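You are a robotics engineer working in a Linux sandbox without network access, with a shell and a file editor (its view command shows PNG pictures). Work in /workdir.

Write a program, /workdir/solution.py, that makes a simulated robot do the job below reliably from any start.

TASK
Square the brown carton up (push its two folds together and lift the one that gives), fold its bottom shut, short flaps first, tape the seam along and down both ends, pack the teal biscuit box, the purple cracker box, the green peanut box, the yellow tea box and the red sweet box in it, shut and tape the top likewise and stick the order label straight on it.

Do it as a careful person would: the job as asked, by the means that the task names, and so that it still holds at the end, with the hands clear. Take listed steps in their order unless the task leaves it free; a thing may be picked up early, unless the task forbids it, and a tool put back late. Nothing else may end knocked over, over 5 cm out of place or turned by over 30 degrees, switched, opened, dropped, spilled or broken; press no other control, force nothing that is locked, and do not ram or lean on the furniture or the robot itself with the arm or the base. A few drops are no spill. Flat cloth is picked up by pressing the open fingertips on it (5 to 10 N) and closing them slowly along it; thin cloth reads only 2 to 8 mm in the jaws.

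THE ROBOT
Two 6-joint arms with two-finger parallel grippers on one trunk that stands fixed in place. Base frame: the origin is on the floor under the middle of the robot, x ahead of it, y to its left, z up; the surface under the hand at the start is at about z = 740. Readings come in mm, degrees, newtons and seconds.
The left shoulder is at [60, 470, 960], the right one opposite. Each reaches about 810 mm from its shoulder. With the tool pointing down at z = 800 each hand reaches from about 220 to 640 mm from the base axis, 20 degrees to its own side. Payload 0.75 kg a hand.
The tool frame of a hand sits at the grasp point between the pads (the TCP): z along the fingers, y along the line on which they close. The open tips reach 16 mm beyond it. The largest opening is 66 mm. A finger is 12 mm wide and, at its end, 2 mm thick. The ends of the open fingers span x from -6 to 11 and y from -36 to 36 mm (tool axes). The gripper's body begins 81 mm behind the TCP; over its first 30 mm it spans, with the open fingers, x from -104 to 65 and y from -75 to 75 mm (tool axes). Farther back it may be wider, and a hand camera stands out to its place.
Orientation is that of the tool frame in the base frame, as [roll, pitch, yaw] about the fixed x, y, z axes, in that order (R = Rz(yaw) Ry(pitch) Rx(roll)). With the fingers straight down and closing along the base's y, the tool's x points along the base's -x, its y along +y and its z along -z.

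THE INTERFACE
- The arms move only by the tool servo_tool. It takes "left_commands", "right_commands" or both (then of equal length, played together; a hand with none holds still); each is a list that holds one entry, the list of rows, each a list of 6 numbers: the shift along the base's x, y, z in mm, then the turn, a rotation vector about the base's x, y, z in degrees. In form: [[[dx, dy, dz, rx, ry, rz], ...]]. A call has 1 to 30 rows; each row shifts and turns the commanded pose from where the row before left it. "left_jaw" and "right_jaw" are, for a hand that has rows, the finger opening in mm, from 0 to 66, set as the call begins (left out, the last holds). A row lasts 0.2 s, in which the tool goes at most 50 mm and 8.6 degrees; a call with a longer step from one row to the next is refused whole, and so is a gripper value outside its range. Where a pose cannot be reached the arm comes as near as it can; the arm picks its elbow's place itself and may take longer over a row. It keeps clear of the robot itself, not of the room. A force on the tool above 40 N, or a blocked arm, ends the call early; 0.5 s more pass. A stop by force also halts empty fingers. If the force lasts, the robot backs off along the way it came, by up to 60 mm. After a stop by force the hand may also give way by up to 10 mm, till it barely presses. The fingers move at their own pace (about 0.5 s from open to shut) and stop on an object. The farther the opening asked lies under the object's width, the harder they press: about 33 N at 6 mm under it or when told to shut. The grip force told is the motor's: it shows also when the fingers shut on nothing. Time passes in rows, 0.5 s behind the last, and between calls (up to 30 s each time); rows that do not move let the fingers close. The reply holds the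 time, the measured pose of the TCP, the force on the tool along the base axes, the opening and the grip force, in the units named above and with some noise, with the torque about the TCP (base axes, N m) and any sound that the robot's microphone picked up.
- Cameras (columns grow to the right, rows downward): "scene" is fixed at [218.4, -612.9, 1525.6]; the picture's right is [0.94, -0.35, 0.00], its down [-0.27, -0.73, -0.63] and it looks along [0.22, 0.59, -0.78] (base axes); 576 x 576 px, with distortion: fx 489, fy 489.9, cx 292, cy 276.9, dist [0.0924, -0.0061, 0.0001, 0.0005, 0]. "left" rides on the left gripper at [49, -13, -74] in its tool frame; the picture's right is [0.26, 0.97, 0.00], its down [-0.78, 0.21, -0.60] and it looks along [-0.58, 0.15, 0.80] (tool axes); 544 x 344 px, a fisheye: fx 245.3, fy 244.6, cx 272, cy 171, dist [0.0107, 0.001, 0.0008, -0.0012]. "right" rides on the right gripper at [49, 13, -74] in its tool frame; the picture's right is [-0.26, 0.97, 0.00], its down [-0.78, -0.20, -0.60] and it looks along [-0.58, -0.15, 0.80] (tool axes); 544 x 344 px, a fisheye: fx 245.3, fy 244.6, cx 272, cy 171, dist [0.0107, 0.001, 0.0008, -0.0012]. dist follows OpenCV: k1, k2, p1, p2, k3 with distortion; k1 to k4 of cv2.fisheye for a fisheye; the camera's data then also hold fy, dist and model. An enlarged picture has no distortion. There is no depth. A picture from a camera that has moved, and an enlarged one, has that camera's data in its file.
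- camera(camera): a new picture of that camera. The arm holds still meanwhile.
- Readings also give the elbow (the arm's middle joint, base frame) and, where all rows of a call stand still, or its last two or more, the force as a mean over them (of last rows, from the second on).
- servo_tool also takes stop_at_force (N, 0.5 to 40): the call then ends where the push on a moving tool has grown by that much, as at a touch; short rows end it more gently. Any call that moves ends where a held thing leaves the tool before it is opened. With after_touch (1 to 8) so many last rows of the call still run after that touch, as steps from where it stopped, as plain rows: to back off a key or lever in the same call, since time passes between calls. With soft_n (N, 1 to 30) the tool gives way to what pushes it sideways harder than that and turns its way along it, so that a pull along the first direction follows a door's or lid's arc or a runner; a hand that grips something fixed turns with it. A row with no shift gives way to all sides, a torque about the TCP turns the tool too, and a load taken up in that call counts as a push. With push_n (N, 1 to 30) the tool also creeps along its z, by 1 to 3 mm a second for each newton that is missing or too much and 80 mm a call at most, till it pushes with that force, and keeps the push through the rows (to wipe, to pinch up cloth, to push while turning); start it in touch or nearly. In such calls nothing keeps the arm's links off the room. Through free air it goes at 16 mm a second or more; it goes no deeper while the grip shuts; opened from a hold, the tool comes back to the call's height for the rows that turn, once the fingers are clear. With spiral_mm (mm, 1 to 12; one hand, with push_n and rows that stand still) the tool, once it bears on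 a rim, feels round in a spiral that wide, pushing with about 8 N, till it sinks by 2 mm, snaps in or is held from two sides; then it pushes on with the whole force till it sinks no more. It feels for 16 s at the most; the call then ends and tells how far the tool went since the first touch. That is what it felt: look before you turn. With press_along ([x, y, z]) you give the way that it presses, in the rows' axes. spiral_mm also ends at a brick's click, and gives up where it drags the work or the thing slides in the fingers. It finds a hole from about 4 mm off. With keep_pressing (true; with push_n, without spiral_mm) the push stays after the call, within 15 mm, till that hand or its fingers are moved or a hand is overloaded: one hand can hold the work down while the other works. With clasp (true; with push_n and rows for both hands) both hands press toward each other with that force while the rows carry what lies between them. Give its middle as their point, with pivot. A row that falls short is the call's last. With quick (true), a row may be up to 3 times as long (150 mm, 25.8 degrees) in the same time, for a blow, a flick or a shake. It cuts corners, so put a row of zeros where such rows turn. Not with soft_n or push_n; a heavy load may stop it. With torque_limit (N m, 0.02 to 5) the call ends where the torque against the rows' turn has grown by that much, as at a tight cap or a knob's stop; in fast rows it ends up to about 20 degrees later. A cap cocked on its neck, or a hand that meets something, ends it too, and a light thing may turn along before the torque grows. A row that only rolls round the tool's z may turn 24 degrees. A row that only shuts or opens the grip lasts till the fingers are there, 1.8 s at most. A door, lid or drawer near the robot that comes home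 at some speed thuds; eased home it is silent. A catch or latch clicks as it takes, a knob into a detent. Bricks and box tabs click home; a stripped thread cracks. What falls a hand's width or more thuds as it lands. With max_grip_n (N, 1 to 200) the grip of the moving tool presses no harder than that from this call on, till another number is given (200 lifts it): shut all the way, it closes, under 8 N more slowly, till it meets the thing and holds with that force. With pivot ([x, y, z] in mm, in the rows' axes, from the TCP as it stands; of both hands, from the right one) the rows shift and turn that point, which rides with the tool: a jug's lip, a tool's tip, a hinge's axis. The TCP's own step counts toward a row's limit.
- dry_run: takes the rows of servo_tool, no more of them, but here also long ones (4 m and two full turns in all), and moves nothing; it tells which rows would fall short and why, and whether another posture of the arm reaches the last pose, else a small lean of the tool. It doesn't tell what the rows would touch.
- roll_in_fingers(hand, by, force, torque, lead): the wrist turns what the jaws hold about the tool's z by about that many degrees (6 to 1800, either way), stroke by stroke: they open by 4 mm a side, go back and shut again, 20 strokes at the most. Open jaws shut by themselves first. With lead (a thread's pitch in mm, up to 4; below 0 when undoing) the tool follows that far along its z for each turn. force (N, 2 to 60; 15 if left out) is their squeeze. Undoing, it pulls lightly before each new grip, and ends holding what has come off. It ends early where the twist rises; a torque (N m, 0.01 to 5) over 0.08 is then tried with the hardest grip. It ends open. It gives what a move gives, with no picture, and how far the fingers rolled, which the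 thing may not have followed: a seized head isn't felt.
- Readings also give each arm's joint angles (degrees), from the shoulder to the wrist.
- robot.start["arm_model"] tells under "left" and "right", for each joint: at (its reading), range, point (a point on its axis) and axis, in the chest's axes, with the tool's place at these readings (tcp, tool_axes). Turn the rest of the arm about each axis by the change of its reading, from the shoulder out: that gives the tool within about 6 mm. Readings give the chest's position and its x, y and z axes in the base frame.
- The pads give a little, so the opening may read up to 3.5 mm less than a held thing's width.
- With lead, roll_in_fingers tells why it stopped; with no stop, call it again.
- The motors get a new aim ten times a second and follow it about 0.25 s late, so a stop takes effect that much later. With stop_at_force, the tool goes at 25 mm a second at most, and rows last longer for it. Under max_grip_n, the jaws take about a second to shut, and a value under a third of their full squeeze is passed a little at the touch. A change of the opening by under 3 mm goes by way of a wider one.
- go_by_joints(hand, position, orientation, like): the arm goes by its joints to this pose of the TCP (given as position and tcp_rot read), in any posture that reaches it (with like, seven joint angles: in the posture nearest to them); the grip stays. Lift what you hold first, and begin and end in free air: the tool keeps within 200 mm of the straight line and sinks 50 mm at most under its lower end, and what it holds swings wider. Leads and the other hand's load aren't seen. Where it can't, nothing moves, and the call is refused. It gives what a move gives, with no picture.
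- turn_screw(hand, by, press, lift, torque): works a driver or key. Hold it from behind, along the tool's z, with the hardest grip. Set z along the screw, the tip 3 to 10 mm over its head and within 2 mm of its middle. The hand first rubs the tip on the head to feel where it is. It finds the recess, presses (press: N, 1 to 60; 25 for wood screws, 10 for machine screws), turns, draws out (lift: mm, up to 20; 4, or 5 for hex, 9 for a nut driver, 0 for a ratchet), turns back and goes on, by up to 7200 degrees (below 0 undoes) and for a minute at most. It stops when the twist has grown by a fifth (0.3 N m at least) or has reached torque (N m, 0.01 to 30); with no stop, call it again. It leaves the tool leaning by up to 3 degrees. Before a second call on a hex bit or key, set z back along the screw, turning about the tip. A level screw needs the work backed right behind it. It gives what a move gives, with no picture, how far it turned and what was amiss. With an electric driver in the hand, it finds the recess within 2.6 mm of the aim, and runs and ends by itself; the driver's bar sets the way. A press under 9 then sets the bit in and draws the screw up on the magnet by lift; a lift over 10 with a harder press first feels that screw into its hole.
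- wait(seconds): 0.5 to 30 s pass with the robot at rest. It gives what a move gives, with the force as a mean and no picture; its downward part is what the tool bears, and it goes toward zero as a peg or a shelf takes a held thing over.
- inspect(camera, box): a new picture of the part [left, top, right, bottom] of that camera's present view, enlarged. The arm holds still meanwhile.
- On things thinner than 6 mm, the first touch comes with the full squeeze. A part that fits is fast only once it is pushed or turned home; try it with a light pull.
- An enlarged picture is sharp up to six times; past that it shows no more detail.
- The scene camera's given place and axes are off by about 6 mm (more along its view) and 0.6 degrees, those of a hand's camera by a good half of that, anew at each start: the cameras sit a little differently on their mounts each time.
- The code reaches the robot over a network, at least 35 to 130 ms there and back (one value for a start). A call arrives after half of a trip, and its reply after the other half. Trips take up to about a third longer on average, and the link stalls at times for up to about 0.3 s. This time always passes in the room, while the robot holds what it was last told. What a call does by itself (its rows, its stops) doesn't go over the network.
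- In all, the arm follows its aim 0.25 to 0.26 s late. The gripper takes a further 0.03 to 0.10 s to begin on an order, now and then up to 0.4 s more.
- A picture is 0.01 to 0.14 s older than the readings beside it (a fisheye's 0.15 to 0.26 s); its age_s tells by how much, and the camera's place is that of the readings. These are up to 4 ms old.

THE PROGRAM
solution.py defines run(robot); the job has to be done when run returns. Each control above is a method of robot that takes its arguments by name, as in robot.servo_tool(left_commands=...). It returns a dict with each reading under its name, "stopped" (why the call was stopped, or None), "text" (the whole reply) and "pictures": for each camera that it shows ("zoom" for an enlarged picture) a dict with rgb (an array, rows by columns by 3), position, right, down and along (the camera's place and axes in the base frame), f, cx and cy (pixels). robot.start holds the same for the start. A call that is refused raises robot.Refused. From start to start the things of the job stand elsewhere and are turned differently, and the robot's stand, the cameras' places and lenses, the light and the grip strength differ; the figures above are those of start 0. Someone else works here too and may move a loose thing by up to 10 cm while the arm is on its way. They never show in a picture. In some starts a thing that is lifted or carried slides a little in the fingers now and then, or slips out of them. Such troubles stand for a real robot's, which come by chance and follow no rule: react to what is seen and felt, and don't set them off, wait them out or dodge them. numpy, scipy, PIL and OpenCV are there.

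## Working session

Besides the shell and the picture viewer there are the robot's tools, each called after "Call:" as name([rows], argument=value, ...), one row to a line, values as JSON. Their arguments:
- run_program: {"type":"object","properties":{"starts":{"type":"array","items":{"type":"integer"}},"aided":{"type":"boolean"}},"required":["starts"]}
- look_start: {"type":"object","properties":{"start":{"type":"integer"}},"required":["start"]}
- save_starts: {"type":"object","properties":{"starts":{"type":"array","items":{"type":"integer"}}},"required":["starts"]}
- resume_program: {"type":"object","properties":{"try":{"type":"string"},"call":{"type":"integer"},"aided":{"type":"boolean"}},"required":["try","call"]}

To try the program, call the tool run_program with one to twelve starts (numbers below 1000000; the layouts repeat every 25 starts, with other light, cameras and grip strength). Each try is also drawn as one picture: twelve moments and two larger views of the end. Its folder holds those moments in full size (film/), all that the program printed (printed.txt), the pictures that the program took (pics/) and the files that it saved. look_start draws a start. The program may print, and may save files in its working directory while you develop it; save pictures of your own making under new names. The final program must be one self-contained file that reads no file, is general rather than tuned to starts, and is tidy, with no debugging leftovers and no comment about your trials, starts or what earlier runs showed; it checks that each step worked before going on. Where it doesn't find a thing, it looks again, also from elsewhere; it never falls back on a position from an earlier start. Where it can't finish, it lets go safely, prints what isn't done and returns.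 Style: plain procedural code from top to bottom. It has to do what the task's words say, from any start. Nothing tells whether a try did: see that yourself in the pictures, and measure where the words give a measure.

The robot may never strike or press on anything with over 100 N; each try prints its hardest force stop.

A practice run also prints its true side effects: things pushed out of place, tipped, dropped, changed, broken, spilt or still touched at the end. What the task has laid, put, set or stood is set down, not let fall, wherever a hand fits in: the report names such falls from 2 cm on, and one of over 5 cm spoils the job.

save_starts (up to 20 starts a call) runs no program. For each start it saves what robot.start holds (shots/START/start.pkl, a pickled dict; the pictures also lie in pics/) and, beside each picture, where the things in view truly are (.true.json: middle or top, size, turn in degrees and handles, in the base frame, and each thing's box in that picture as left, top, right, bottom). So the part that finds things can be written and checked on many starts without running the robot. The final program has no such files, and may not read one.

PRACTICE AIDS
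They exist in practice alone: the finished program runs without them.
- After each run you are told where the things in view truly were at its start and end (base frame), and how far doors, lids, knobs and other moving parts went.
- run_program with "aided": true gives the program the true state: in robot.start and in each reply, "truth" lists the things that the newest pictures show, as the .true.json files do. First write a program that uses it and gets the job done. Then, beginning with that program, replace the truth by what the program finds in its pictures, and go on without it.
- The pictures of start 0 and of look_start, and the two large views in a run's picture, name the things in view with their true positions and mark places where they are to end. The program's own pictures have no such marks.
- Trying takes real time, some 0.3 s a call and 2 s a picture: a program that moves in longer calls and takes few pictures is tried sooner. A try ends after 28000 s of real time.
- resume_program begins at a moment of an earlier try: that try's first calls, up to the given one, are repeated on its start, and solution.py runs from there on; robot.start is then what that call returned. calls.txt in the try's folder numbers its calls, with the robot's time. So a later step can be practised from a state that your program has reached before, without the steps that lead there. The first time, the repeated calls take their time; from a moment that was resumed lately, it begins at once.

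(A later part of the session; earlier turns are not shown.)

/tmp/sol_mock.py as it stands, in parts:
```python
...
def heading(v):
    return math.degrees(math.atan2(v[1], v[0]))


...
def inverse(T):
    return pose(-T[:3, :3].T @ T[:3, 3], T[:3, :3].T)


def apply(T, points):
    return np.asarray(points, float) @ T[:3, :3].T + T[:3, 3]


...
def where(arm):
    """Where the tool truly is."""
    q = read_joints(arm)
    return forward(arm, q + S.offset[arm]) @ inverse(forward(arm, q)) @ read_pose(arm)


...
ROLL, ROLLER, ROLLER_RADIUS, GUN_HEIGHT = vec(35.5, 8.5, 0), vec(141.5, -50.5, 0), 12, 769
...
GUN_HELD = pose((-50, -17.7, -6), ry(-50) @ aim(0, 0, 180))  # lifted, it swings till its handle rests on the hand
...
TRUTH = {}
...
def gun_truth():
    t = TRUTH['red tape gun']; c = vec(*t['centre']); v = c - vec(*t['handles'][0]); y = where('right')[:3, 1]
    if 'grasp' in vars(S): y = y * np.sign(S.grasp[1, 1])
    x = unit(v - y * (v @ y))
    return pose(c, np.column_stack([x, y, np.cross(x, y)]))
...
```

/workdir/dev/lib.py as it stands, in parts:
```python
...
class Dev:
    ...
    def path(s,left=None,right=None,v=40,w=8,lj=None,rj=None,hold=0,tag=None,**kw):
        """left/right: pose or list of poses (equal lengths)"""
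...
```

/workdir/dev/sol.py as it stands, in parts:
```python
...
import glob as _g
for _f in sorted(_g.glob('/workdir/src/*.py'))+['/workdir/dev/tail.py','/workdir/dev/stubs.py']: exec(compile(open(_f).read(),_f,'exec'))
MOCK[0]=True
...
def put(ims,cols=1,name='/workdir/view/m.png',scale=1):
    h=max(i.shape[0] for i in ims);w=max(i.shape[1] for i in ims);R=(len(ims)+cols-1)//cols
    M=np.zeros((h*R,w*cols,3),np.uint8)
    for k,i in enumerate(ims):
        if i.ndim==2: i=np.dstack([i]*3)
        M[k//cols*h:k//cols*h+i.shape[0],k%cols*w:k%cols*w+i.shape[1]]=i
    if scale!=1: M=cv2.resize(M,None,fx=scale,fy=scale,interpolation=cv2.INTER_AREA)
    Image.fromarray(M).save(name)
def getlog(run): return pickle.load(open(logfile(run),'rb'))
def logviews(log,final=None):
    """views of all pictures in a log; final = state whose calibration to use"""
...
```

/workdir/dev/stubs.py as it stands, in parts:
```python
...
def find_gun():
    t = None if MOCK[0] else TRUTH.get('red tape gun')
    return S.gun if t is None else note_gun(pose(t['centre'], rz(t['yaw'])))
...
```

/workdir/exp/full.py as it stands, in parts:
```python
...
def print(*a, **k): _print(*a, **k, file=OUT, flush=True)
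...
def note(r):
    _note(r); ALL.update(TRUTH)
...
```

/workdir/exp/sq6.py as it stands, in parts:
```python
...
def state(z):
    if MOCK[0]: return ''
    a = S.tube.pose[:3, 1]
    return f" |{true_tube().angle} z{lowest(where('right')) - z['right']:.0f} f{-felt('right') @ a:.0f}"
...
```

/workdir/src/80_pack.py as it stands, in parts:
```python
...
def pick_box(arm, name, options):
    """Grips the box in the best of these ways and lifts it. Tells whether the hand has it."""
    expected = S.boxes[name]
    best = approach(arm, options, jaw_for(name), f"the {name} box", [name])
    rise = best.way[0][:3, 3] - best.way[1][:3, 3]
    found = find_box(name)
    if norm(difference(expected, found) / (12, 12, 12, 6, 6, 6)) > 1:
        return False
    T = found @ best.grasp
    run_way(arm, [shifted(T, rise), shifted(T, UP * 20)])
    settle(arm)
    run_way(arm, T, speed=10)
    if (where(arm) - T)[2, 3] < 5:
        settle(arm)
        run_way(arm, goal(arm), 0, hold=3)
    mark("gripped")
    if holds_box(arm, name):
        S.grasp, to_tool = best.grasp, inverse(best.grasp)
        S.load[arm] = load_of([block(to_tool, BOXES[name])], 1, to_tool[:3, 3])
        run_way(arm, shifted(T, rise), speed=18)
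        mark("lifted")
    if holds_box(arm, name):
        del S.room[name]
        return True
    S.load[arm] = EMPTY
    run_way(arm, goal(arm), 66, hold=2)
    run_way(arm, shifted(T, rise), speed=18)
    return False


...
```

```bash
cd /workdir && cut -c1-170 runs/077_start6/marks.txt | grep -v '^  File\|^    [a-z~^]' | sed 's/np.float64//g'
```

```text
[ 0.9  0.2  0.  -2.9  0.5  0.6] [-0.5  0.1  0.3  1.9 -0.5 -4.3] [-1.5 -2.5  0.1 -0.2 -0.   0. ] [ 3.8 -2.8 -4.2 -0.1  0.3  0. ] [-1.8 -1.7  3.6  0.1  0.3 -0.2]
tube [ 424. -118.] -20 2.0
== square_up [] call 41 t 35.7
[48] landed {'left': (0.5538473461006106), 'right': (-1.612713006530612)} |L [488 -10 743] e[-1  1  2] r0 F[-18  16  14] w0 |R [ 318 -372  740] e[-2 -
     wall 2 [ 424. -118.] -20
[50] shoved |L [488  -9 743] e[-1  2  0] r0 F[ 4 -3  7] w0 |R [ 327 -355  742] e[1 2 0] r0 F[-7 -4  3] w0
     wall 2 [ 426. -112.] -21
[51] opening 2.0 12 374.8 |L [488  -9 743] e[0 1 0] r0 F[17 -5  3] w0 |R [ 328 -354  742] e[ 1  2 -1] r0 F[ -9 -11   3] w0
     wall 2 [ 426. -110.] -21
[52] opening 7 17 374.5 |L [489  -6 743] e[1 4 0] r1 F[4 9 7] w0 |R [ 330 -350  757] e[3 4 2] r1 F[ -5 -13  -8] w0
     wall 2 [ 427. -107.] -21
[53] opening 14 20 374.5 |L [491  -3 743] e[3 5 0] r1 F[-2 14  9] w0 |R [ 332 -346  776] e[4 5 2] r1 F[ -7 -15  -8] w0
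     wall 2 [ 428. -104.] -21
[54] opening 24 18 374.7 |L [493   0 743] e[5 9 0] r1 F[ 2 12  9] w0 |R [ 336 -340  801] e[5 4 3] r1 F[ -7 -15  -6] w0
     wall 2 [ 431. -100.] -21
trying again: the carton lifted without opening
tube [ 424. -109.] -22 2.0
== square_up [] call 61 t 81.6
[69] landed {'left': (1.0655562447402644), 'right': (-1.6427939975038726)} |L [467   5 743] e[-1  0  2] r0 F[-8  9 12] w0 |R [ 308 -360  740] e[-3 -1 
     wall 2 [ 424. -109.] -22
[72] shoved |L [468   7 744] e[0 2 0] r0 F[-10   9   6] w0 |R [ 319 -342  744] e[2 3 1] r0 F[-6 -4  5] w0
     wall 2 [ 428. -103.] -22
[73] opening 2.0 12 372.0 |L [469   6 744] e[1 0 0] r0 F[14  2  4] w0 |R [ 321 -341  744] e[2 1 1] r1 F[-11 -15  10] w0
     wall 2 [ 429. -102.] -23
[74] opening 7 17 371.9 |L [470   8 744] e[2 1 1] r0 F[19 -2  2] w0 |R [ 322 -339  758] e[2 2 1] r0 F[ -6 -13  -7] w0
     wall 7 [ 430. -101.] -23
[75] opening 14 20 370.0 |L [471  11 744] e[3 3 0] r0 F[ 0 13 10] w0 |R [ 325 -333  778] e[4 5 4] r1 F[ -6 -16  -5] w0
     wall 15 [431. -98.] -23
[76] opening 24 18 365.3 |L [471  12 744] e[3 4 0] r0 F[-6 18  7] w0 |R [ 329 -324  804] e[5 6 5] r2 F[ -6 -14  -4] w0
     wall 26 [432. -98.] -23
[77] opening 32 11 359.8 |L [471  12 744] e[3 4 0] r0 F[6 7 4] w0 |R [ 330 -315  821] e[3 6 3] r1 F[-3 -7 -6] w0
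     wall 33 [431. -98.] -23
[78] opening 40 7 353.6 |L [469  10 744] e[1 2 1] r0 F[14 -3  2] w0 |R [ 332 -308  835] e[ 1  2 -1] r0 F[-8 -8  1] w0
     wall 39 [429. -99.] -23
[79] opening 50 5 342.2 |L [467  -2 744] e[ 3  2 -3] r1 F[14 -2  3] w0 |R [ 334 -305  854] e[ 1  1 -1] r0 F[-9 -9  2] w0
     wall 49 [ 425. -112.] -23
[80] opening 60 4 327.7 |L [461 -12 747] e[ 3  3 -2] r0 F[-15  19   2] w0 |R [ 337 -297  870] e[ 0  0 -2] r0 F[-7 -9  2] w0
     wall 59 [ 420. -122.] -23
[81] opening 70 4 311.1 |L [457 -23 746] e[ 2  3 -6] r1 F[ 22 -11  -9] w0 |R [ 342 -287  883] e[ 1  0 -1] r0 F[-9 -9  4] w0
     wall 69 [ 416. -133.] -23
[82] opening 82 3 287.4 |L [453 -35 751] e[ 3  3 -4] r0 F[ 0  4 -1] w0 |R [ 348 -272  891] e[ 1  0 -1] r0 F[-7 -8  4] w0
     wall 82 [ 412. -144.] -23
[83] pressed |L [453 -35 751] e[ 3  3 -4] r0 F[ 0  4 -1] w0 |R [ 354 -257  893] e[ 1  0 -1] r0 F[-6 -7 18] w0
     wall 88 [ 411. -145.] -23
[86] past |R [ 367 -227  892] e[2 1 0] r1 F[-3 -5 14] w0
     wall 98 [ 411. -143.] -23
[87] past |R [ 378 -198  885] e[2 3 1] r1 F[-2 -2 14] w0
     wall 110 [ 410. -143.] -23
[88] past |R [ 384 -170  861] e[-2  5 -7] r1 F[-5 -6  5] w0
     wall 129 [ 401. -156.] -23
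[89] past |R [ 394 -155  851] e[-1  0  0] r0 F[-10 -13  18] w0
     wall 135 [ 405. -152.] -23
[90] past |R [ 401 -147  850] e[ 2 -3 14] r1 F[-16 -19  29] w0
     wall 135 [ 413. -144.] -23
[92] squared |R [ 336 -302  944] e[1 0 0] r0 F[ 8  8 -1] w0
     wall 90 [ 403. -157.] -24
tube [ 403. -157.] -24 89.8
== best_place [] call 95 t 143.0
   -> [ 415. -150.] 136
== stand_up [] call 95 t 143.0
tube [ 403. -157.] -24 89.8
[100] pinched |R [ 314 -136  897] e[3 0 6] r1 F[1 3 0] w3
     wall 90 [ 403. -157.] -24
[101] swung |R [ 456 -133 1004] e[0 0 1] r0 F[-10  -8  -5] w2
     wall 89 [ 352. -214.] 46
[102] down |R [ 457 -132  988] e[1 1 3] r0 F[2 2 5] w2
     wall 89 [ 352. -215.] 47
[104] upright |R [ 483 -104  965] e[0 1 1] r0 F[-11 -10  -4] w54
     wall 88 [ 375. -190.] 47
  K108 [ 428. -135.  871.] up 1.0 h 137 
  K110 [ 428. -135.  871.] up 1.0 h 137 
== fold_short_flap [0] call 110 t 198.4
  K112 [ 428. -135.  871.] up 1.0 h 137 
[115] astride |R [-95 -27 166] e[-5  3 -5] r1 F[-1 -2  7] w66
[116] low |R [-93 -27 142] e[-1  3 -6] r1 F[-1 -2  6] w50
[117] squeezed |R [-102  -30  148] e[-1  0  0] r0 F[ 2  7 -1] w23
[120] left |R [-91 -30 298] e[-1  0 -3] r0 F[-2 -1 -5] w66
  K122 [ 428. -139.  871.] up 1.0 h 137 bw=92 riB=91
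== fold_short_flap [1] call 122 t 226.0
  K124 [ 428. -139.  871.] up 1.0 h 137 bw=92 riB=91
[130] astride |R [ 93 -28 166] e[ 3  2 -5] r1 F[1 0 6] w66
[131] low |R [ 93 -28 143] e[ 1  2 -5] r1 F[ 0 -1  6] w50
[132] squeezed |R [102 -30 145] e[ 1  0 -3] r0 F[0 4 0] w26
[135] left |R [ 90 -30 301] e[0 0 0] r0 F[ 1 -2 -4] w66
  K137 [ 427. -138.  871.] up 1.0 h 137 bw=93 leB=94 riB=90
  K139 [ 427. -138.  871.] up 1.0 h 137 bw=93 leB=94 riB=90
  K141 [ 427. -138.  871.] up 1.0 h 137 bw=93 leB=94 riB=90
  K143 [ 427. -138.  871.] up 1.0 h 137 bw=93 leB=94 riB=90
  K145 [ 427. -138.  871.] up 1.0 h 137 bw=93 leB=94 riB=90
== fold_long_flap [2] call 145 t 254.6
  K147 [ 427. -138.  871.] up 1.0 h 137 bw=93 leB=94 riB=90
[150] long |R [ -7 -20 181] e[-1  2 -8] r1 F[1 6 5] w36
== fold_long_flap [3] call 152 t 271.1
  K153 [ 424. -140.  871.] up 1.0 h 137 bw=93 frB=51 leB=93 riB=91
[156] long |R [ -6 -24 204] e[ 0 -1 -3] r0 F[ 0 -5 11] w36
== hold_flaps [] call 156 t 280.6
  K158 [ 415. -151.  871.] up 1.0 h 137 baB=76 bw=93 frB=71 leB=93 riB=91
[165] held |L [ 83   5 193] e[-1  5  4] r1 F[ 3 -1 27] w62 |R [-25 -39 247] e[0 0 1] r0 F[ 0 -2 -6] w36
== fetch_gun [] call 165 t 292.9
[173] gun gripped |L [ 83   5 193] e[-1  5  4] r1 F[ 2  0 27] w62 |R [-288  225   13] e[0 1 0] r0 F[3 2 4] w22
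[174] gun lifted |L [ 83   5 193] e[-1  5  4] r1 F[ 2  0 28] w62 |R [-290  224  125] e[-2  0  2] r0 F[ -1  -1 -13] w22
== tape_seam [] call 174 t 307.5
  K176 [ 418. -146.  871.] up 1.0 h 137 baB=90 bw=93 frB=90 leB=93 riB=91
[182] touch |L [ 82  10 193] e[-2  5  4] r1 F[ 2  0 28] w62 |R [-163  -20  314] e[19 -5  1] r3 F[-12 -10  -3] w23
[183] first end |L [ 82  10 193] e[-2  5  4] r1 F[-3  2 29] w62 |R [-159  -21  356] e[24 -7  3] r3 F[-4  2 -9] w23
[187] first half |L [ 82  10 193] e[-1  5  4] r1 F[-1  2 28] w62 |R [-84 -14 372] e[-1  1 -7] r1 F[ -5 -13   5] w22
[190] steady |L [ 54 -74 193] e[ -6 -12   4] r2 F[-2 -1 28] w0 |R [-83 -13 373] e[ 0  2 -6] r1 F[-4 -7  3] w22
[191] second half |L [ 54 -74 193] e[ -6 -12   4] r2 F[ 3 -1 26] w0 |R [ 64 -14 373] e[-1  1 -5] r1 F[ 1 -4  1] w22
[196] touch |L [ 55 -72 193] e[ -5 -10   4] r1 F[ 2 -1 27] w0 |R [227 -25 307] e[-31 -11   3] r4 F[ 16 -13  -2] w22
[197] last end |L [ 71 -68 140] e[ 11  -6 -49] r5 F[-3  0  3] w0 |R [218 -29 283] e[-41 -14  14] r7 F[ 4 -2  6] w22
[198] cut |L [ 71 -68 138] e[ 11  -6 -51] r5 F[-3 -1  2] w0 |R [155 -24 318] e[-37  -9   3] r5 F[  8 -13  -2] w22
[200] away |L [ 72 -68 137] e[ 12  -6 -52] r5 F[-1  0  1] w0 |R [  6 -15 442] e[-1  0  5] r1 F[  2   9 -10] w22
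== put_gun_back [] call 201 t 370.5
  K212 [ 425. -183.  871.] up 1.0 h 148 baB=53 frB=43 leB=93 riB=90
== best_place [] call 212 t 396.3
   -> [ 415. -190.] 130
== turn_over [] call 212 t 396.3
  K214 [ 425. -183.  871.] up 1.0 h 148 baB=53 frB=43 leB=93 riB=90
[219] clasped |L [115   4 113] e[1 4 1] r1 F[20 -9  7] w60 |R [-119    2  113] e[-5  2  1] r1 F[-18  -5  -5] w0
[222] moved |L [115 -14  86] e[1 9 9] r1 F[19 -8 10] w60 |R [-113   52   76] e[-10   6  -1] r1 F[-6  8  1] w0
== pack_box ['teal', -30, -30, -30] call 225 t 468.6
  K227 [ 449. -168.  832.] up -0.8 h 130 baB=52 bw=89
== pick_box ['left', 'teal'] call 229 t 468.6
[237] gripped |L [ 193 -158   23] e[ 1 -1  1] r1 F[6 0 5] w48
[238] lifted |L [ 195 -159   90] e[ 2 -1 -2] r1 F[-1  0 -8] w48
== put_box ['left', 'teal'] call 238 t 480.3
== pick_box ['right', 'teal'] call 247 t 494.7
[253] gripped |R [222 -82  25] e[-1  0 -1] r0 F[-5 12  3] w49
[254] lifted |R [220 -80  96] e[-1 -1  0] r0 F[ 2 -6 -7] w49
  K255 [ 449. -170.  832.] up -0.81 h 130 baB=52 bw=90 frB=54 leB=90
[261] in |R [-31 -45 102] e[-1 -1  0] r0 F[ 0 -2 -7] w48
[262] down |R [-30 -44  58] e[0 0 1] r0 F[ 0 -2  3] w48
[263] released |R [-30 -44  57] e[0 0 0] r0 F[ 1 -3  0] w60
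   boxes 
== pack_box ['green', 29, -36, 34] call 264 t 520.4
  K266 [ 373. -360.  821.] up -0.06 h 156 baT=11 bw=93 frT=-8
== drag_nearer ['green'] call 268 t 520.4
[274] pressed |R [-110 -384   36] e[-2  0  2] r1 F[ 3  4 12] w60
[275] dragged |R [ -52 -283   22] e[  2   6 -12] r1 F[ -5 -10  -7] w60
== drag_nearer ['green'] call 278 t 530.7
[285] pressed |R [ -95 -358   46] e[-3 -2  7] r1 F[ 1  1 14] w60
[286] dragged |R [ -35 -254   28] e[  2   6 -11] r2 F[ -5 -10  -6] w60
== drag_nearer ['green'] call 289 t 541.8
[295] pressed |R [ -79 -336   35] e[-1  0  1] r1 F[ 3  6 13] w60
[296] dragged |R [ -44 -276   35] e[-1 -1  1] r1 F[ -5 -10   1] w60
== pick_box ['right', 'green'] call 299 t 550.9
[305] gripped |R [ -20 -295   23] e[ 1 -1 -1] r1 F[-5 -7  6] w44
[306] lifted |R [ -25 -293   93] e[-1 -1 -1] r0 F[-1 -4 -6] w44
  K307 [ 373. -360.  822.] up -0.05 h 156 baT=11 bw=93 frT=-8
  [309] STOP stopped in row 8 (right hand): the force on the tool passed its limit at 41 N (the readings are from after the stop); the commanded pose is now the measured 
Traceback (most recent call last):
<run_path>.Trouble: the right arm was stopped: stopped in row 8 (right hand): the force on the tool passed its limit at 41 N (the readings are from after the stop); the c
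```

```bash
cd /workdir && df -h /workdir | tail -1; du -sh runs; cut -c1-170 runs/077_start24/marks.txt | grep -v '^  File\|^    [a-z~^]' | sed 's/np.float64//g' | grep -v 'opening [34567]\|^  K'; cat > /tmp/t8.py <<'E'
import sys; sys.path.insert(0,'/workdir/dev')
from sol import *
ims=[]
for run in ('077_start6','077_start24'):
    st,log=getlog(run)
    for n,(name,kw,r,s) in enumerate(log):
        if 'truth' in r and s['load']['right'].weight>5:
            vars(S).update(s); note(r)
            if 'red tape gun' in TRUTH:
                G=inverse(gun_truth())@where('right'); print(run,n+1,name,G[:3,3],'beta',round(heading((-G[2,2],G[0,2]))),'grip',s['reading']['right_grasp_force'],'roller in tool',apply(inverse(G),ROLLER),'expected',apply(inverse(GUN_HELD),ROLLER))
    V=[v for v in logviews(log) if v.state['load']['right'].weight>5]
    ims+=[v.rgb for v in V if v.camera!='left']
put(ims,2)
E
timeout 200 python3 /tmp/t8.py
```

```text
/dev/vda        252G  5.8G   76G   8% /
4.2G	runs
[-0.2  0.2 -0.  -0.8 -2.4  2.1] [ 0.2 -0.4  0.1 -0.7 -1.7 -0.8] [ 0.9  0.1  0.3  0.2  0.1 -0. ] [ 3.6 -0.6 -4.4  0.1  0.2  0. ] [ 0.1 -3.1  0.6 -0.2 -0.1 -0.1]
tube [364. -19.] 20 2.0
== drag_tube [] call 41 t 35.4
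tube [351. -19.] 14 2.0
== square_up [] call 47 t 77.6
    1: ease 36 q [ 37  20 107  26  24  75]..[ 43  34 119  65  35 118] teal -14 purple 1
    0: ease 35 q [  34   21  108   32   24 -131]..[ 43  35 122  90  34 -68] teal -13 purple 12
    8: ease 34 q [  37   19  111   32   22 -135]..[ 45  33 126  96  31 -66] teal -12
    9: ease 34 q [ 40  18 110  26  22  73]..[ 46  33 122  70  33 120] teal -11 purple 1
    16: ease 31 q [  40   17  113   32   20 -139]..[ 48  32 129 103  29 -64] teal -12
    17: ease 30 q [ 43  17 112  26  20  70]..[ 49  31 125  75  31 122] teal -10 purple 1
    24: ease 27 q [  44   16  116   32   18 -144]..[ 51  31 131 109  27 -61] teal -11
    3: ease 20 q [ 41  18 109  20  15  97]..[ 45  33 120  58  29 138] teal -13 purple 9
trying again: the left hand cannot get at the left fold
tube [351. -19.] 14 2.0
== drag_tube [] call 52 t 88.4
tube [351. -41.] 15 2.0
== square_up [] call 58 t 108.8
[65] landed {'left': (-1.4051817821776922), 'right': (2.9932141203928495)} |L [314  77 741] e[-2  0  2] r1 F[-10  16  23] w0 |R [ 385 -315  745] e[-2 
     wall 2 [351. -41.] 15
[70] shoved |L [317  78 741] e[1 1 0] r0 F[0 2 2] w0 |R [ 382 -301  747] e[ 0 -1  0] r1 F[ 1 -6  0] w0
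     wall 2 [354. -33.] 12
[71] opening 2.0 12 379.2 |L [317  78 741] e[0 0 0] r0 F[-2 12  3] w0 |R [ 383 -300  746] e[0 0 0] r0 F[  9 -13  -2] w0
     wall 2 [354. -33.] 12
     wall 6 [352. -33.] 12
[73] opening 14 20 378.1 |L [317  78 741] e[0 0 0] r0 F[-3 16  5] w0 |R [ 381 -296  779] e[-1  0  2] r1 F[  6 -22  -4] w0
     wall 14 [352. -33.] 12
[74] opening 24 18 372.9 |L [317  78 741] e[0 0 0] r0 F[4 9 2] w0 |R [ 383 -286  807] e[4 2 4] r1 F[  2 -19   0] w0
     wall 25 [352. -33.] 12
     wall 32 [352. -33.] 11
     wall 39 [352. -33.] 11
     wall 48 [351. -33.] 11
     wall 58 [351. -33.] 11
     wall 68 [351. -33.] 11
[80] opening 82 3 297.7 |L [316  79 742] e[ 0 -1  1] r0 F[ 2 -4  0] w0 |R [ 354 -181  896] e[5 0 0] r1 F[ -4 -10   6] w0
     wall 81 [350. -34.] 11
[81] pressed |L [316  79 742] e[ 0 -1  1] r0 F[ 3 -4 -2] w0 |R [ 352 -168  898] e[ 6 -2  0] r1 F[-1 -8 18] w0
     wall 86 [350. -34.] 11
[84] past |R [ 343 -135  898] e[5 1 2] r1 F[ 0 -5 16] w0
     wall 98 [350. -33.] 11
[85] past |R [330 -98 889] e[-1  8  2] r2 F[-1 -1 15] w0
     wall 113 [350. -34.] 11
[86] past |R [320 -76 863] e[-4  4 -9] r1 F[-2 -7  5] w0
     wall 131 [339. -54.] 9
[87] past |R [321 -61 856] e[ 3 -3  2] r1 F[ -6 -15  20] w0
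     wall 135 [342. -47.] 9
[88] past |R [324 -51 856] e[ 9 -5 16] r2 F[ -7 -21  31] w0
     wall 135 [345. -37.] 9
[90] squared |R [ 358 -212  945] e[ 0  0 -2] r0 F[ 9  9 -2] w0
     wall 91 [342. -54.] 10
tube [342. -54.] 10 90.7
== best_place [] call 93 t 171.5
   -> [395. -50.] 148
== stand_up [] call 93 t 171.5
tube [342. -54.] 10 90.7
[98] pinched |R [254 -78 899] e[ 1 10 11] r2 F[-2 -2 12] w8
     wall 94 [342. -54.] 10
[99] swung |R [ 411  -59 1019] e[ 1 -1  1] r0 F[-8 -8 -5] w2
     wall 87 [ 332. -136.] 57
[100] down |R [ 413  -57 1005] e[3 2 4] r1 F[4 5 7] w2
     wall 90 [ 331. -139.] 56
[102] upright |R [455  10 964] e[1 0 0] r1 F[-2 -2 -2] w54
     wall 89 [360. -97.] 56
== best_place [] call 105 t 216.6
   -> [395. -50.] 148
== slide_carton [] call 105 t 216.6
[109] clasped |L [112   3 109] e[-1  3  2] r1 F[15 -2  6] w60 |R [-122    2  106] e[-8  2 -1] r1 F[-17  -7  -7] w0
[110] moved |L [110  33 109] e[0 2 2] r1 F[18 -7  5] w60 |R [-123   23  106] e[-6  2 -1] r1 F[-19 -13  -6] w0
== fold_short_flap [0] call 115 t 260.6
[122] astride |R [-93 -25 160] e[ -3   5 -11] r2 F[-2 -2  6] w66
[123] low |R [-94 -26 137] e[ -2   4 -11] r2 F[-1 -2  8] w50
[124] squeezed |R [-102  -29  143] e[-1  1 -5] r1 F[ 4 12  0] w25
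[127] left |R [-90 -31 299] e[ 0 -1 -2] r0 F[ 4 15 -5] w66
== fold_short_flap [1] call 129 t 290.4
[137] astride |R [ 94 -28 165] e[ 4  2 -6] r1 F[0 1 6] w66
[138] low |R [ 91 -28 143] e[-1  2 -5] r1 F[ 0 -2  5] w50
[139] squeezed |R [102 -28 144] e[ 1  2 -4] r1 F[ 0  5 -1] w23
[142] left |R [ 90 -31 303] e[ 0 -1  2] r1 F[-1  9 -5] w66
== fold_long_flap [2] call 152 t 319.3
[158] long |R [ -6 -21 182] e[ 0  2 -7] r1 F[2 6 8] w36
== fold_long_flap [3] call 160 t 336.6
[164] long |R [ -5 -25 203] e[ 0 -1 -3] r0 F[ 1 -5 11] w36
== hold_flaps [] call 164 t 346.2
[172] held |L [ 85   2 192] e[1 2 3] r1 F[ 3 -3 28] w62 |R [-26 -36 246] e[-1  0 -1] r0 F[ 0 -1 -5] w36
== fetch_gun [] call 172 t 357.4
[181] gun gripped |L [ 85   2 192] e[1 2 3] r1 F[ 3 -2 27] w62 |R [-234  248   14] e[-2  0  0] r1 F[2 1 7] w23
[182] gun lifted |L [ 85   2 192] e[1 2 3] r1 F[ 2 -3 27] w62 |R [-235  248  123] e[-2  0 -1] r0 F[ -2  -1 -12] w22
== tape_seam [] call 182 t 370.6
[189] touch |L [ 85  12 192] e[1 4 3] r1 F[ 3 -1 28] w62 |R [-164  -20  314] e[18 -6  1] r2 F[-15 -15  -1] w24
[190] first end |L [ 86  13 192] e[2 5 3] r1 F[ 4 -1 28] w62 |R [-161  -20  359] e[22 -6  5] r3 F[  1  14 -10] w24 >>heard: rip
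[196] first half |L [ 85  11 192] e[1 3 3] r1 F[ 1  0 27] w62 |R [-85 -13 387] e[-2  1  8] r1 F[-4 -8 12] w22 >>heard: rip
[199] steady |L [ 59 -64 193] e[-1 -2  4] r1 F[ 2  0 28] w0 |R [-83 -13 387] e[0 1 8] r1 F[-3 -5  9] w22
[200] second half |L [ 59 -64 193] e[-1 -2  4] r1 F[ 4  0 28] w0 |R [ 60 -13 387] e[-6  1  8] r2 F[-2  5  6] w22 >>heard: rip, rip, rip, rip
[203] touch |L [ 58 -65 193] e[-2 -3  4] r1 F[ 2  0 28] w0 |R [241 -21 306] e[-18  -7   2] r3 F[ 21 -16  -4] w23 >>heard: rip
[204] last end |L [ 58 -65 193] e[-2 -3  4] r1 F[ 1 -1 29] w0 |R [239 -22 275] e[-20  -7   7] r3 F[8 0 0] w24 >>heard: rip
[205] cut |L [ 58 -64 193] e[-2 -2  4] r1 F[ 1  0 28] w0 |R [176 -19 323] e[-15  -5   8] r2 F[ 14 -13   0] w24 >>heard: snap
[207] away |L [ 58 -65 193] e[-2 -3  4] r1 F[ 2  0 28] w0 |R [  7 -16 440] e[ 0 -1  3] r1 F[  1   9 -10] w22
== put_gun_back [] call 208 t 432.2
== best_place [] call 218 t 458.6
   -> [375. -10.] 90
== turn_over [] call 218 t 458.6
[222] clasped |L [114   2 113] e[1 2 1] r0 F[12 -1  3] w60 |R [-118    0  112] e[-4  0  0] r1 F[-9  1 -4] w0
[225] moved |L [  76 -146   75] e[ -1 -11  -2] r1 F[ 15 -12   5] w60 |R [-52  59  75] e[-9  2 -2] r1 F[-6 18  7] w0
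Traceback (most recent call last):
<run_path>.Trouble: the left arm was stopped: out of reach
077_start6 175 camera [-44.1  16.3   1.5] beta 158 grip 33.3 roller in tool [173.1 -66.8  67. ] expected [127.7  32.8 142.8]
077_start6 176 inspect [-44.1  16.3   1.5] beta 158 grip 33.3 roller in tool [173.1 -66.8  67. ] expected [127.7  32.8 142.8]
077_start6 177 servo_tool [-46.8  18.7   4. ] beta 145 grip 33.3 roller in tool [156.4 -69.2 104.8] expected [127.7  32.8 142.8]
077_start6 178 servo_tool [-46.6  18.7   3.9] beta 144 grip 33.0 roller in tool [155.  -69.2 106.6] expected [127.7  32.8 142.8]
077_start6 179 servo_tool [-46.3  18.5   4. ] beta 145 grip 33.0 roller in tool [155.6 -69.  105.3] expected [127.7  32.8 142.8]
077_start6 180 servo_tool [-46.3  19.2   3.6] beta 145 grip 33.1 roller in tool [155.9 -69.7 104.8] expected [127.7  32.8 142.8]
077_start6 181 servo_tool [-47.   19.    3.8] beta 145 grip 33.1 roller in tool [156.4 -69.5 105.2] expected [127.7  32.8 142.8]
077_start6 182 servo_tool [-46.5  22.    4. ] beta 145 grip 32.9 roller in tool [156.9 -72.5 103.6] expected [127.7  32.8 142.8]
077_start6 183 servo_tool [-45.6  22.4   3.7] beta 146 grip 33.3 roller in tool [156.7 -72.9 102.2] expected [127.7  32.8 142.8]
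077_start6 184 servo_tool [-48.   19.6   3.4] beta 145 grip 33.1 roller in tool [157.3 -70.1 105.7] expected [127.7  32.8 142.8]
077_start6 185 servo_tool [-47.7  19.9   4.5] beta 146 grip 33.3 roller in tool [158.5 -70.4 103.4] expected [127.7  32.8 142.8]
077_start6 186 servo_tool [-47.9  20.    4.4] beta 145 grip 33.0 roller in tool [158.4 -70.5 103.9] expected [127.7  32.8 142.8]
077_start6 187 servo_tool [-48.   19.3   4.2] beta 146 grip 33.4 roller in tool [159.  -69.8 103.1] expected [127.7  32.8 142.8]
077_start6 188 servo_tool [-48.3  19.5   3.6] beta 146 grip 33.2 roller in tool [158.9 -70.  103.9] expected [127.7  32.8 142.8]
077_start6 189 servo_tool [-48.6  20.1   3.2] beta 146 grip 33.0 roller in tool [158.8 -70.6 104.6] expected [127.7  32.8 142.8]
077_start6 190 servo_tool [-47.9  19.5   3.5] beta 146 grip 32.9 roller in tool [159.5 -70.  102.3] expected [127.7  32.8 142.8]
077_start6 191 servo_tool [-48.7  19.4   3.4] beta 146 grip 33.8 roller in tool [159.7 -69.9 103.3] expected [127.7  32.8 142.8]
077_start6 192 servo_tool [-49.7  20.9   2.7] beta 147 grip 32.8 roller in tool [161.  -71.4 103.2] expected [127.7  32.8 142.8]
077_start6 193 servo_tool [-50.4  21.1   2.5] beta 146 grip 32.9 roller in tool [160.2 -71.6 105.7] expected [127.7  32.8 142.8]
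077_start6 194 servo_tool [-50.3  21.1   1.9] beta 147 grip 33.6 roller in tool [161.3 -71.6 103.8] expected [127.7  32.8 142.8]
077_start6 195 servo_tool [-49.9  20.2   2.6] beta 146 grip 33.1 roller in tool [160.3 -70.7 104.6] expected [127.7  32.8 142.8]
077_start6 196 servo_tool [-50.6  20.4   1.8] beta 149 grip 32.8 roller in tool [166.  -70.9  96.5] expected [127.7  32.8 142.8]
077_start6 197 servo_tool [-48.8  21.6   0.7] beta 156 grip 32.6 roller in tool [174.2 -72.1  76.7] expected [127.7  32.8 142.8]
077_start6 198 servo_tool [-47.1  20.9   0.4] beta 165 grip 32.4 roller in tool [181.9 -71.4  49.7] expected [127.7  32.8 142.8]
077_start6 199 servo_tool [-47.1  20.3   0.3] beta 165 grip 32.5 roller in tool [181.9 -70.8  50. ] expected [127.7  32.8 142.8]
077_start6 200 servo_tool [-46.5  19.8   1.4] beta 165 grip 32.9 roller in tool [182.1 -70.3  46.7] expected [127.7  32.8 142.8]
077_start6 201 servo_tool [-46.3  19.6   1.5] beta 165 grip 33.4 roller in tool [181.4 -70.1  48.7] expected [127.7  32.8 142.8]
077_start6 202 servo_tool [-46.3  16.4   0.1] beta 164 grip 32.9 roller in tool [180.7 -66.9  51.2] expected [127.7  32.8 142.8]
077_start6 203 servo_tool [-46.4  16.7  -0.1] beta 165 grip 32.3 roller in tool [181.  -67.2  50.2] expected [127.7  32.8 142.8]
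077_start6 204 servo_tool [-46.4  16.2   0.2] beta 164 grip 33.4 roller in tool [180.7 -66.7  51.7] expected [127.7  32.8 142.8]
077_start6 205 servo_tool [-46.2  16.3   0.6] beta 165 grip 33.3 roller in tool [181.4 -66.8  48.4] expected [127.7  32.8 142.8]
077_start24 183 camera [-48.   19.8   5.6] beta 142 grip 33.2 roller in tool [153.7 -70.3 111. ] expected [127.7  32.8 142.8]
077_start24 184 inspect [-48.   19.8   5.6] beta 142 grip 33.2 roller in tool [153.7 -70.3 111. ] expected [127.7  32.8 142.8]
077_start24 185 servo_tool [-59.2  11.4  12.3] beta 132 grip 32.8 roller in tool [143.9 -61.9 140.5] expected [127.7  32.8 142.8]
077_start24 186 servo_tool [-58.4  11.   12.4] beta 132 grip 33.0 roller in tool [142.4 -61.5 140.9] expected [127.7  32.8 142.8]
077_start24 187 servo_tool [-58.6  11.5  12.5] beta 132 grip 33.0 roller in tool [143.1 -62.  140.4] expected [127.7  32.8 142.8]
077_start24 188 servo_tool [-59.2  11.3  12.1] beta 132 grip 33.0 roller in tool [143.5 -61.8 140.9] expected [127.7  32.8 142.8]
077_start24 189 servo_tool [-57.8  15.7  11.5] beta 133 grip 32.7 roller in tool [143.2 -66.2 139.1] expected [127.7  32.8 142.8]
077_start24 190 servo_tool [-58.   16.3  11.5] beta 132 grip 32.3 roller in tool [142.7 -66.8 139.8] expected [127.7  32.8 142.8]
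077_start24 191 servo_tool [-60.3  11.8  12. ] beta 132 grip 33.4 roller in tool [144.3 -62.3 141.6] expected [127.7  32.8 142.8]
077_start24 192 servo_tool [-60.4  11.7  12. ] beta 132 grip 32.9 roller in tool [145.  -62.2 141. ] expected [127.7  32.8 142.8]
077_start24 193 servo_tool [-60.6  11.6  11.9] beta 133 grip 33.3 roller in tool [146.2 -62.1 140.1] expected [127.7  32.8 142.8]
077_start24 194 servo_tool [-60.9  11.8  11.7] beta 133 grip 32.5 roller in tool [145.5 -62.3 141.2] expected [127.7  32.8 142.8]
077_start24 195 servo_tool [-61.   10.9  11.6] beta 133 grip 32.3 roller in tool [147.5 -61.4 139.2] expected [127.7  32.8 142.8]
077_start24 196 servo_tool [-60.8  10.7  11.7] beta 133 grip 32.4 roller in tool [147.4 -61.2 139. ] expected [127.7  32.8 142.8]
077_start24 197 servo_tool [-60.7  10.8  11.6] beta 133 grip 32.9 roller in tool [146.8 -61.3 139.5] expected [127.7  32.8 142.8]
077_start24 198 servo_tool [-60.7  11.2  11.7] beta 133 grip 33.4 roller in tool [146.2 -61.7 140.2] expected [127.7  32.8 142.8]
077_start24 199 servo_tool [-60.7  10.2  11.7] beta 133 grip 33.1 roller in tool [146.1 -60.7 140.3] expected [127.7  32.8 142.8]
077_start24 200 servo_tool [-59.7  10.4  12.2] beta 133 grip 32.7 roller in tool [146.4 -60.9 138.6] expected [127.7  32.8 142.8]
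077_start24 201 servo_tool [-54.8  10.   13.9] beta 133 grip 33.3 roller in tool [143.9 -60.5 134.2] expected [127.7  32.8 142.8]
077_start24 202 servo_tool [-52.6  10.9  13.7] beta 133 grip 32.9 roller in tool [142.1 -61.4 132.9] expected [127.7  32.8 142.8]
077_start24 203 servo_tool [-55.5   4.7  14.9] beta 134 grip 32.6 roller in tool [146.8 -55.2 132.1] expected [127.7  32.8 142.8]
077_start24 204 servo_tool [-56.1   3.4  15.3] beta 135 grip 32.9 roller in tool [150.3 -53.9 129.3] expected [127.7  32.8 142.8]
077_start24 205 servo_tool [-58.7   2.5  14.4] beta 136 grip 32.9 roller in tool [153.2 -53.  129.8] expected [127.7  32.8 142.8]
077_start24 206 servo_tool [-58.8   4.3  14.5] beta 132 grip 33.3 roller in tool [145.4 -54.8 138.6] expected [127.7  32.8 142.8]
077_start24 207 servo_tool [-62.9   8.4  13. ] beta 132 grip 32.8 roller in tool [147.5 -58.9 142. ] expected [127.7  32.8 142.8]
077_start24 208 servo_tool [-63.1   8.3  12.8] beta 133 grip 32.9 roller in tool [147.9 -58.8 142. ] expected [127.7  32.8 142.8]
077_start24 209 servo_tool [-56.   21.3   9.9] beta 132 grip 33.0 roller in tool [140.1 -71.8 139.6] expected [127.7  32.8 142.8]
077_start24 210 servo_tool [-55.5  19.9   7.5] beta 132 grip 33.0 roller in tool [137.2 -70.4 141.6] expected [127.7  32.8 142.8]
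077_start24 211 servo_tool [-55.3  21.1   8.3] beta 132 grip 33.2 roller in tool [137.2 -71.6 141.3] expected [127.7  32.8 142.8]
077_start24 212 servo_tool [-56.1  21.    8.6] beta 132 grip 33.1 roller in tool [139.  -71.5 140.7] expected [127.7  32.8 142.8]
```

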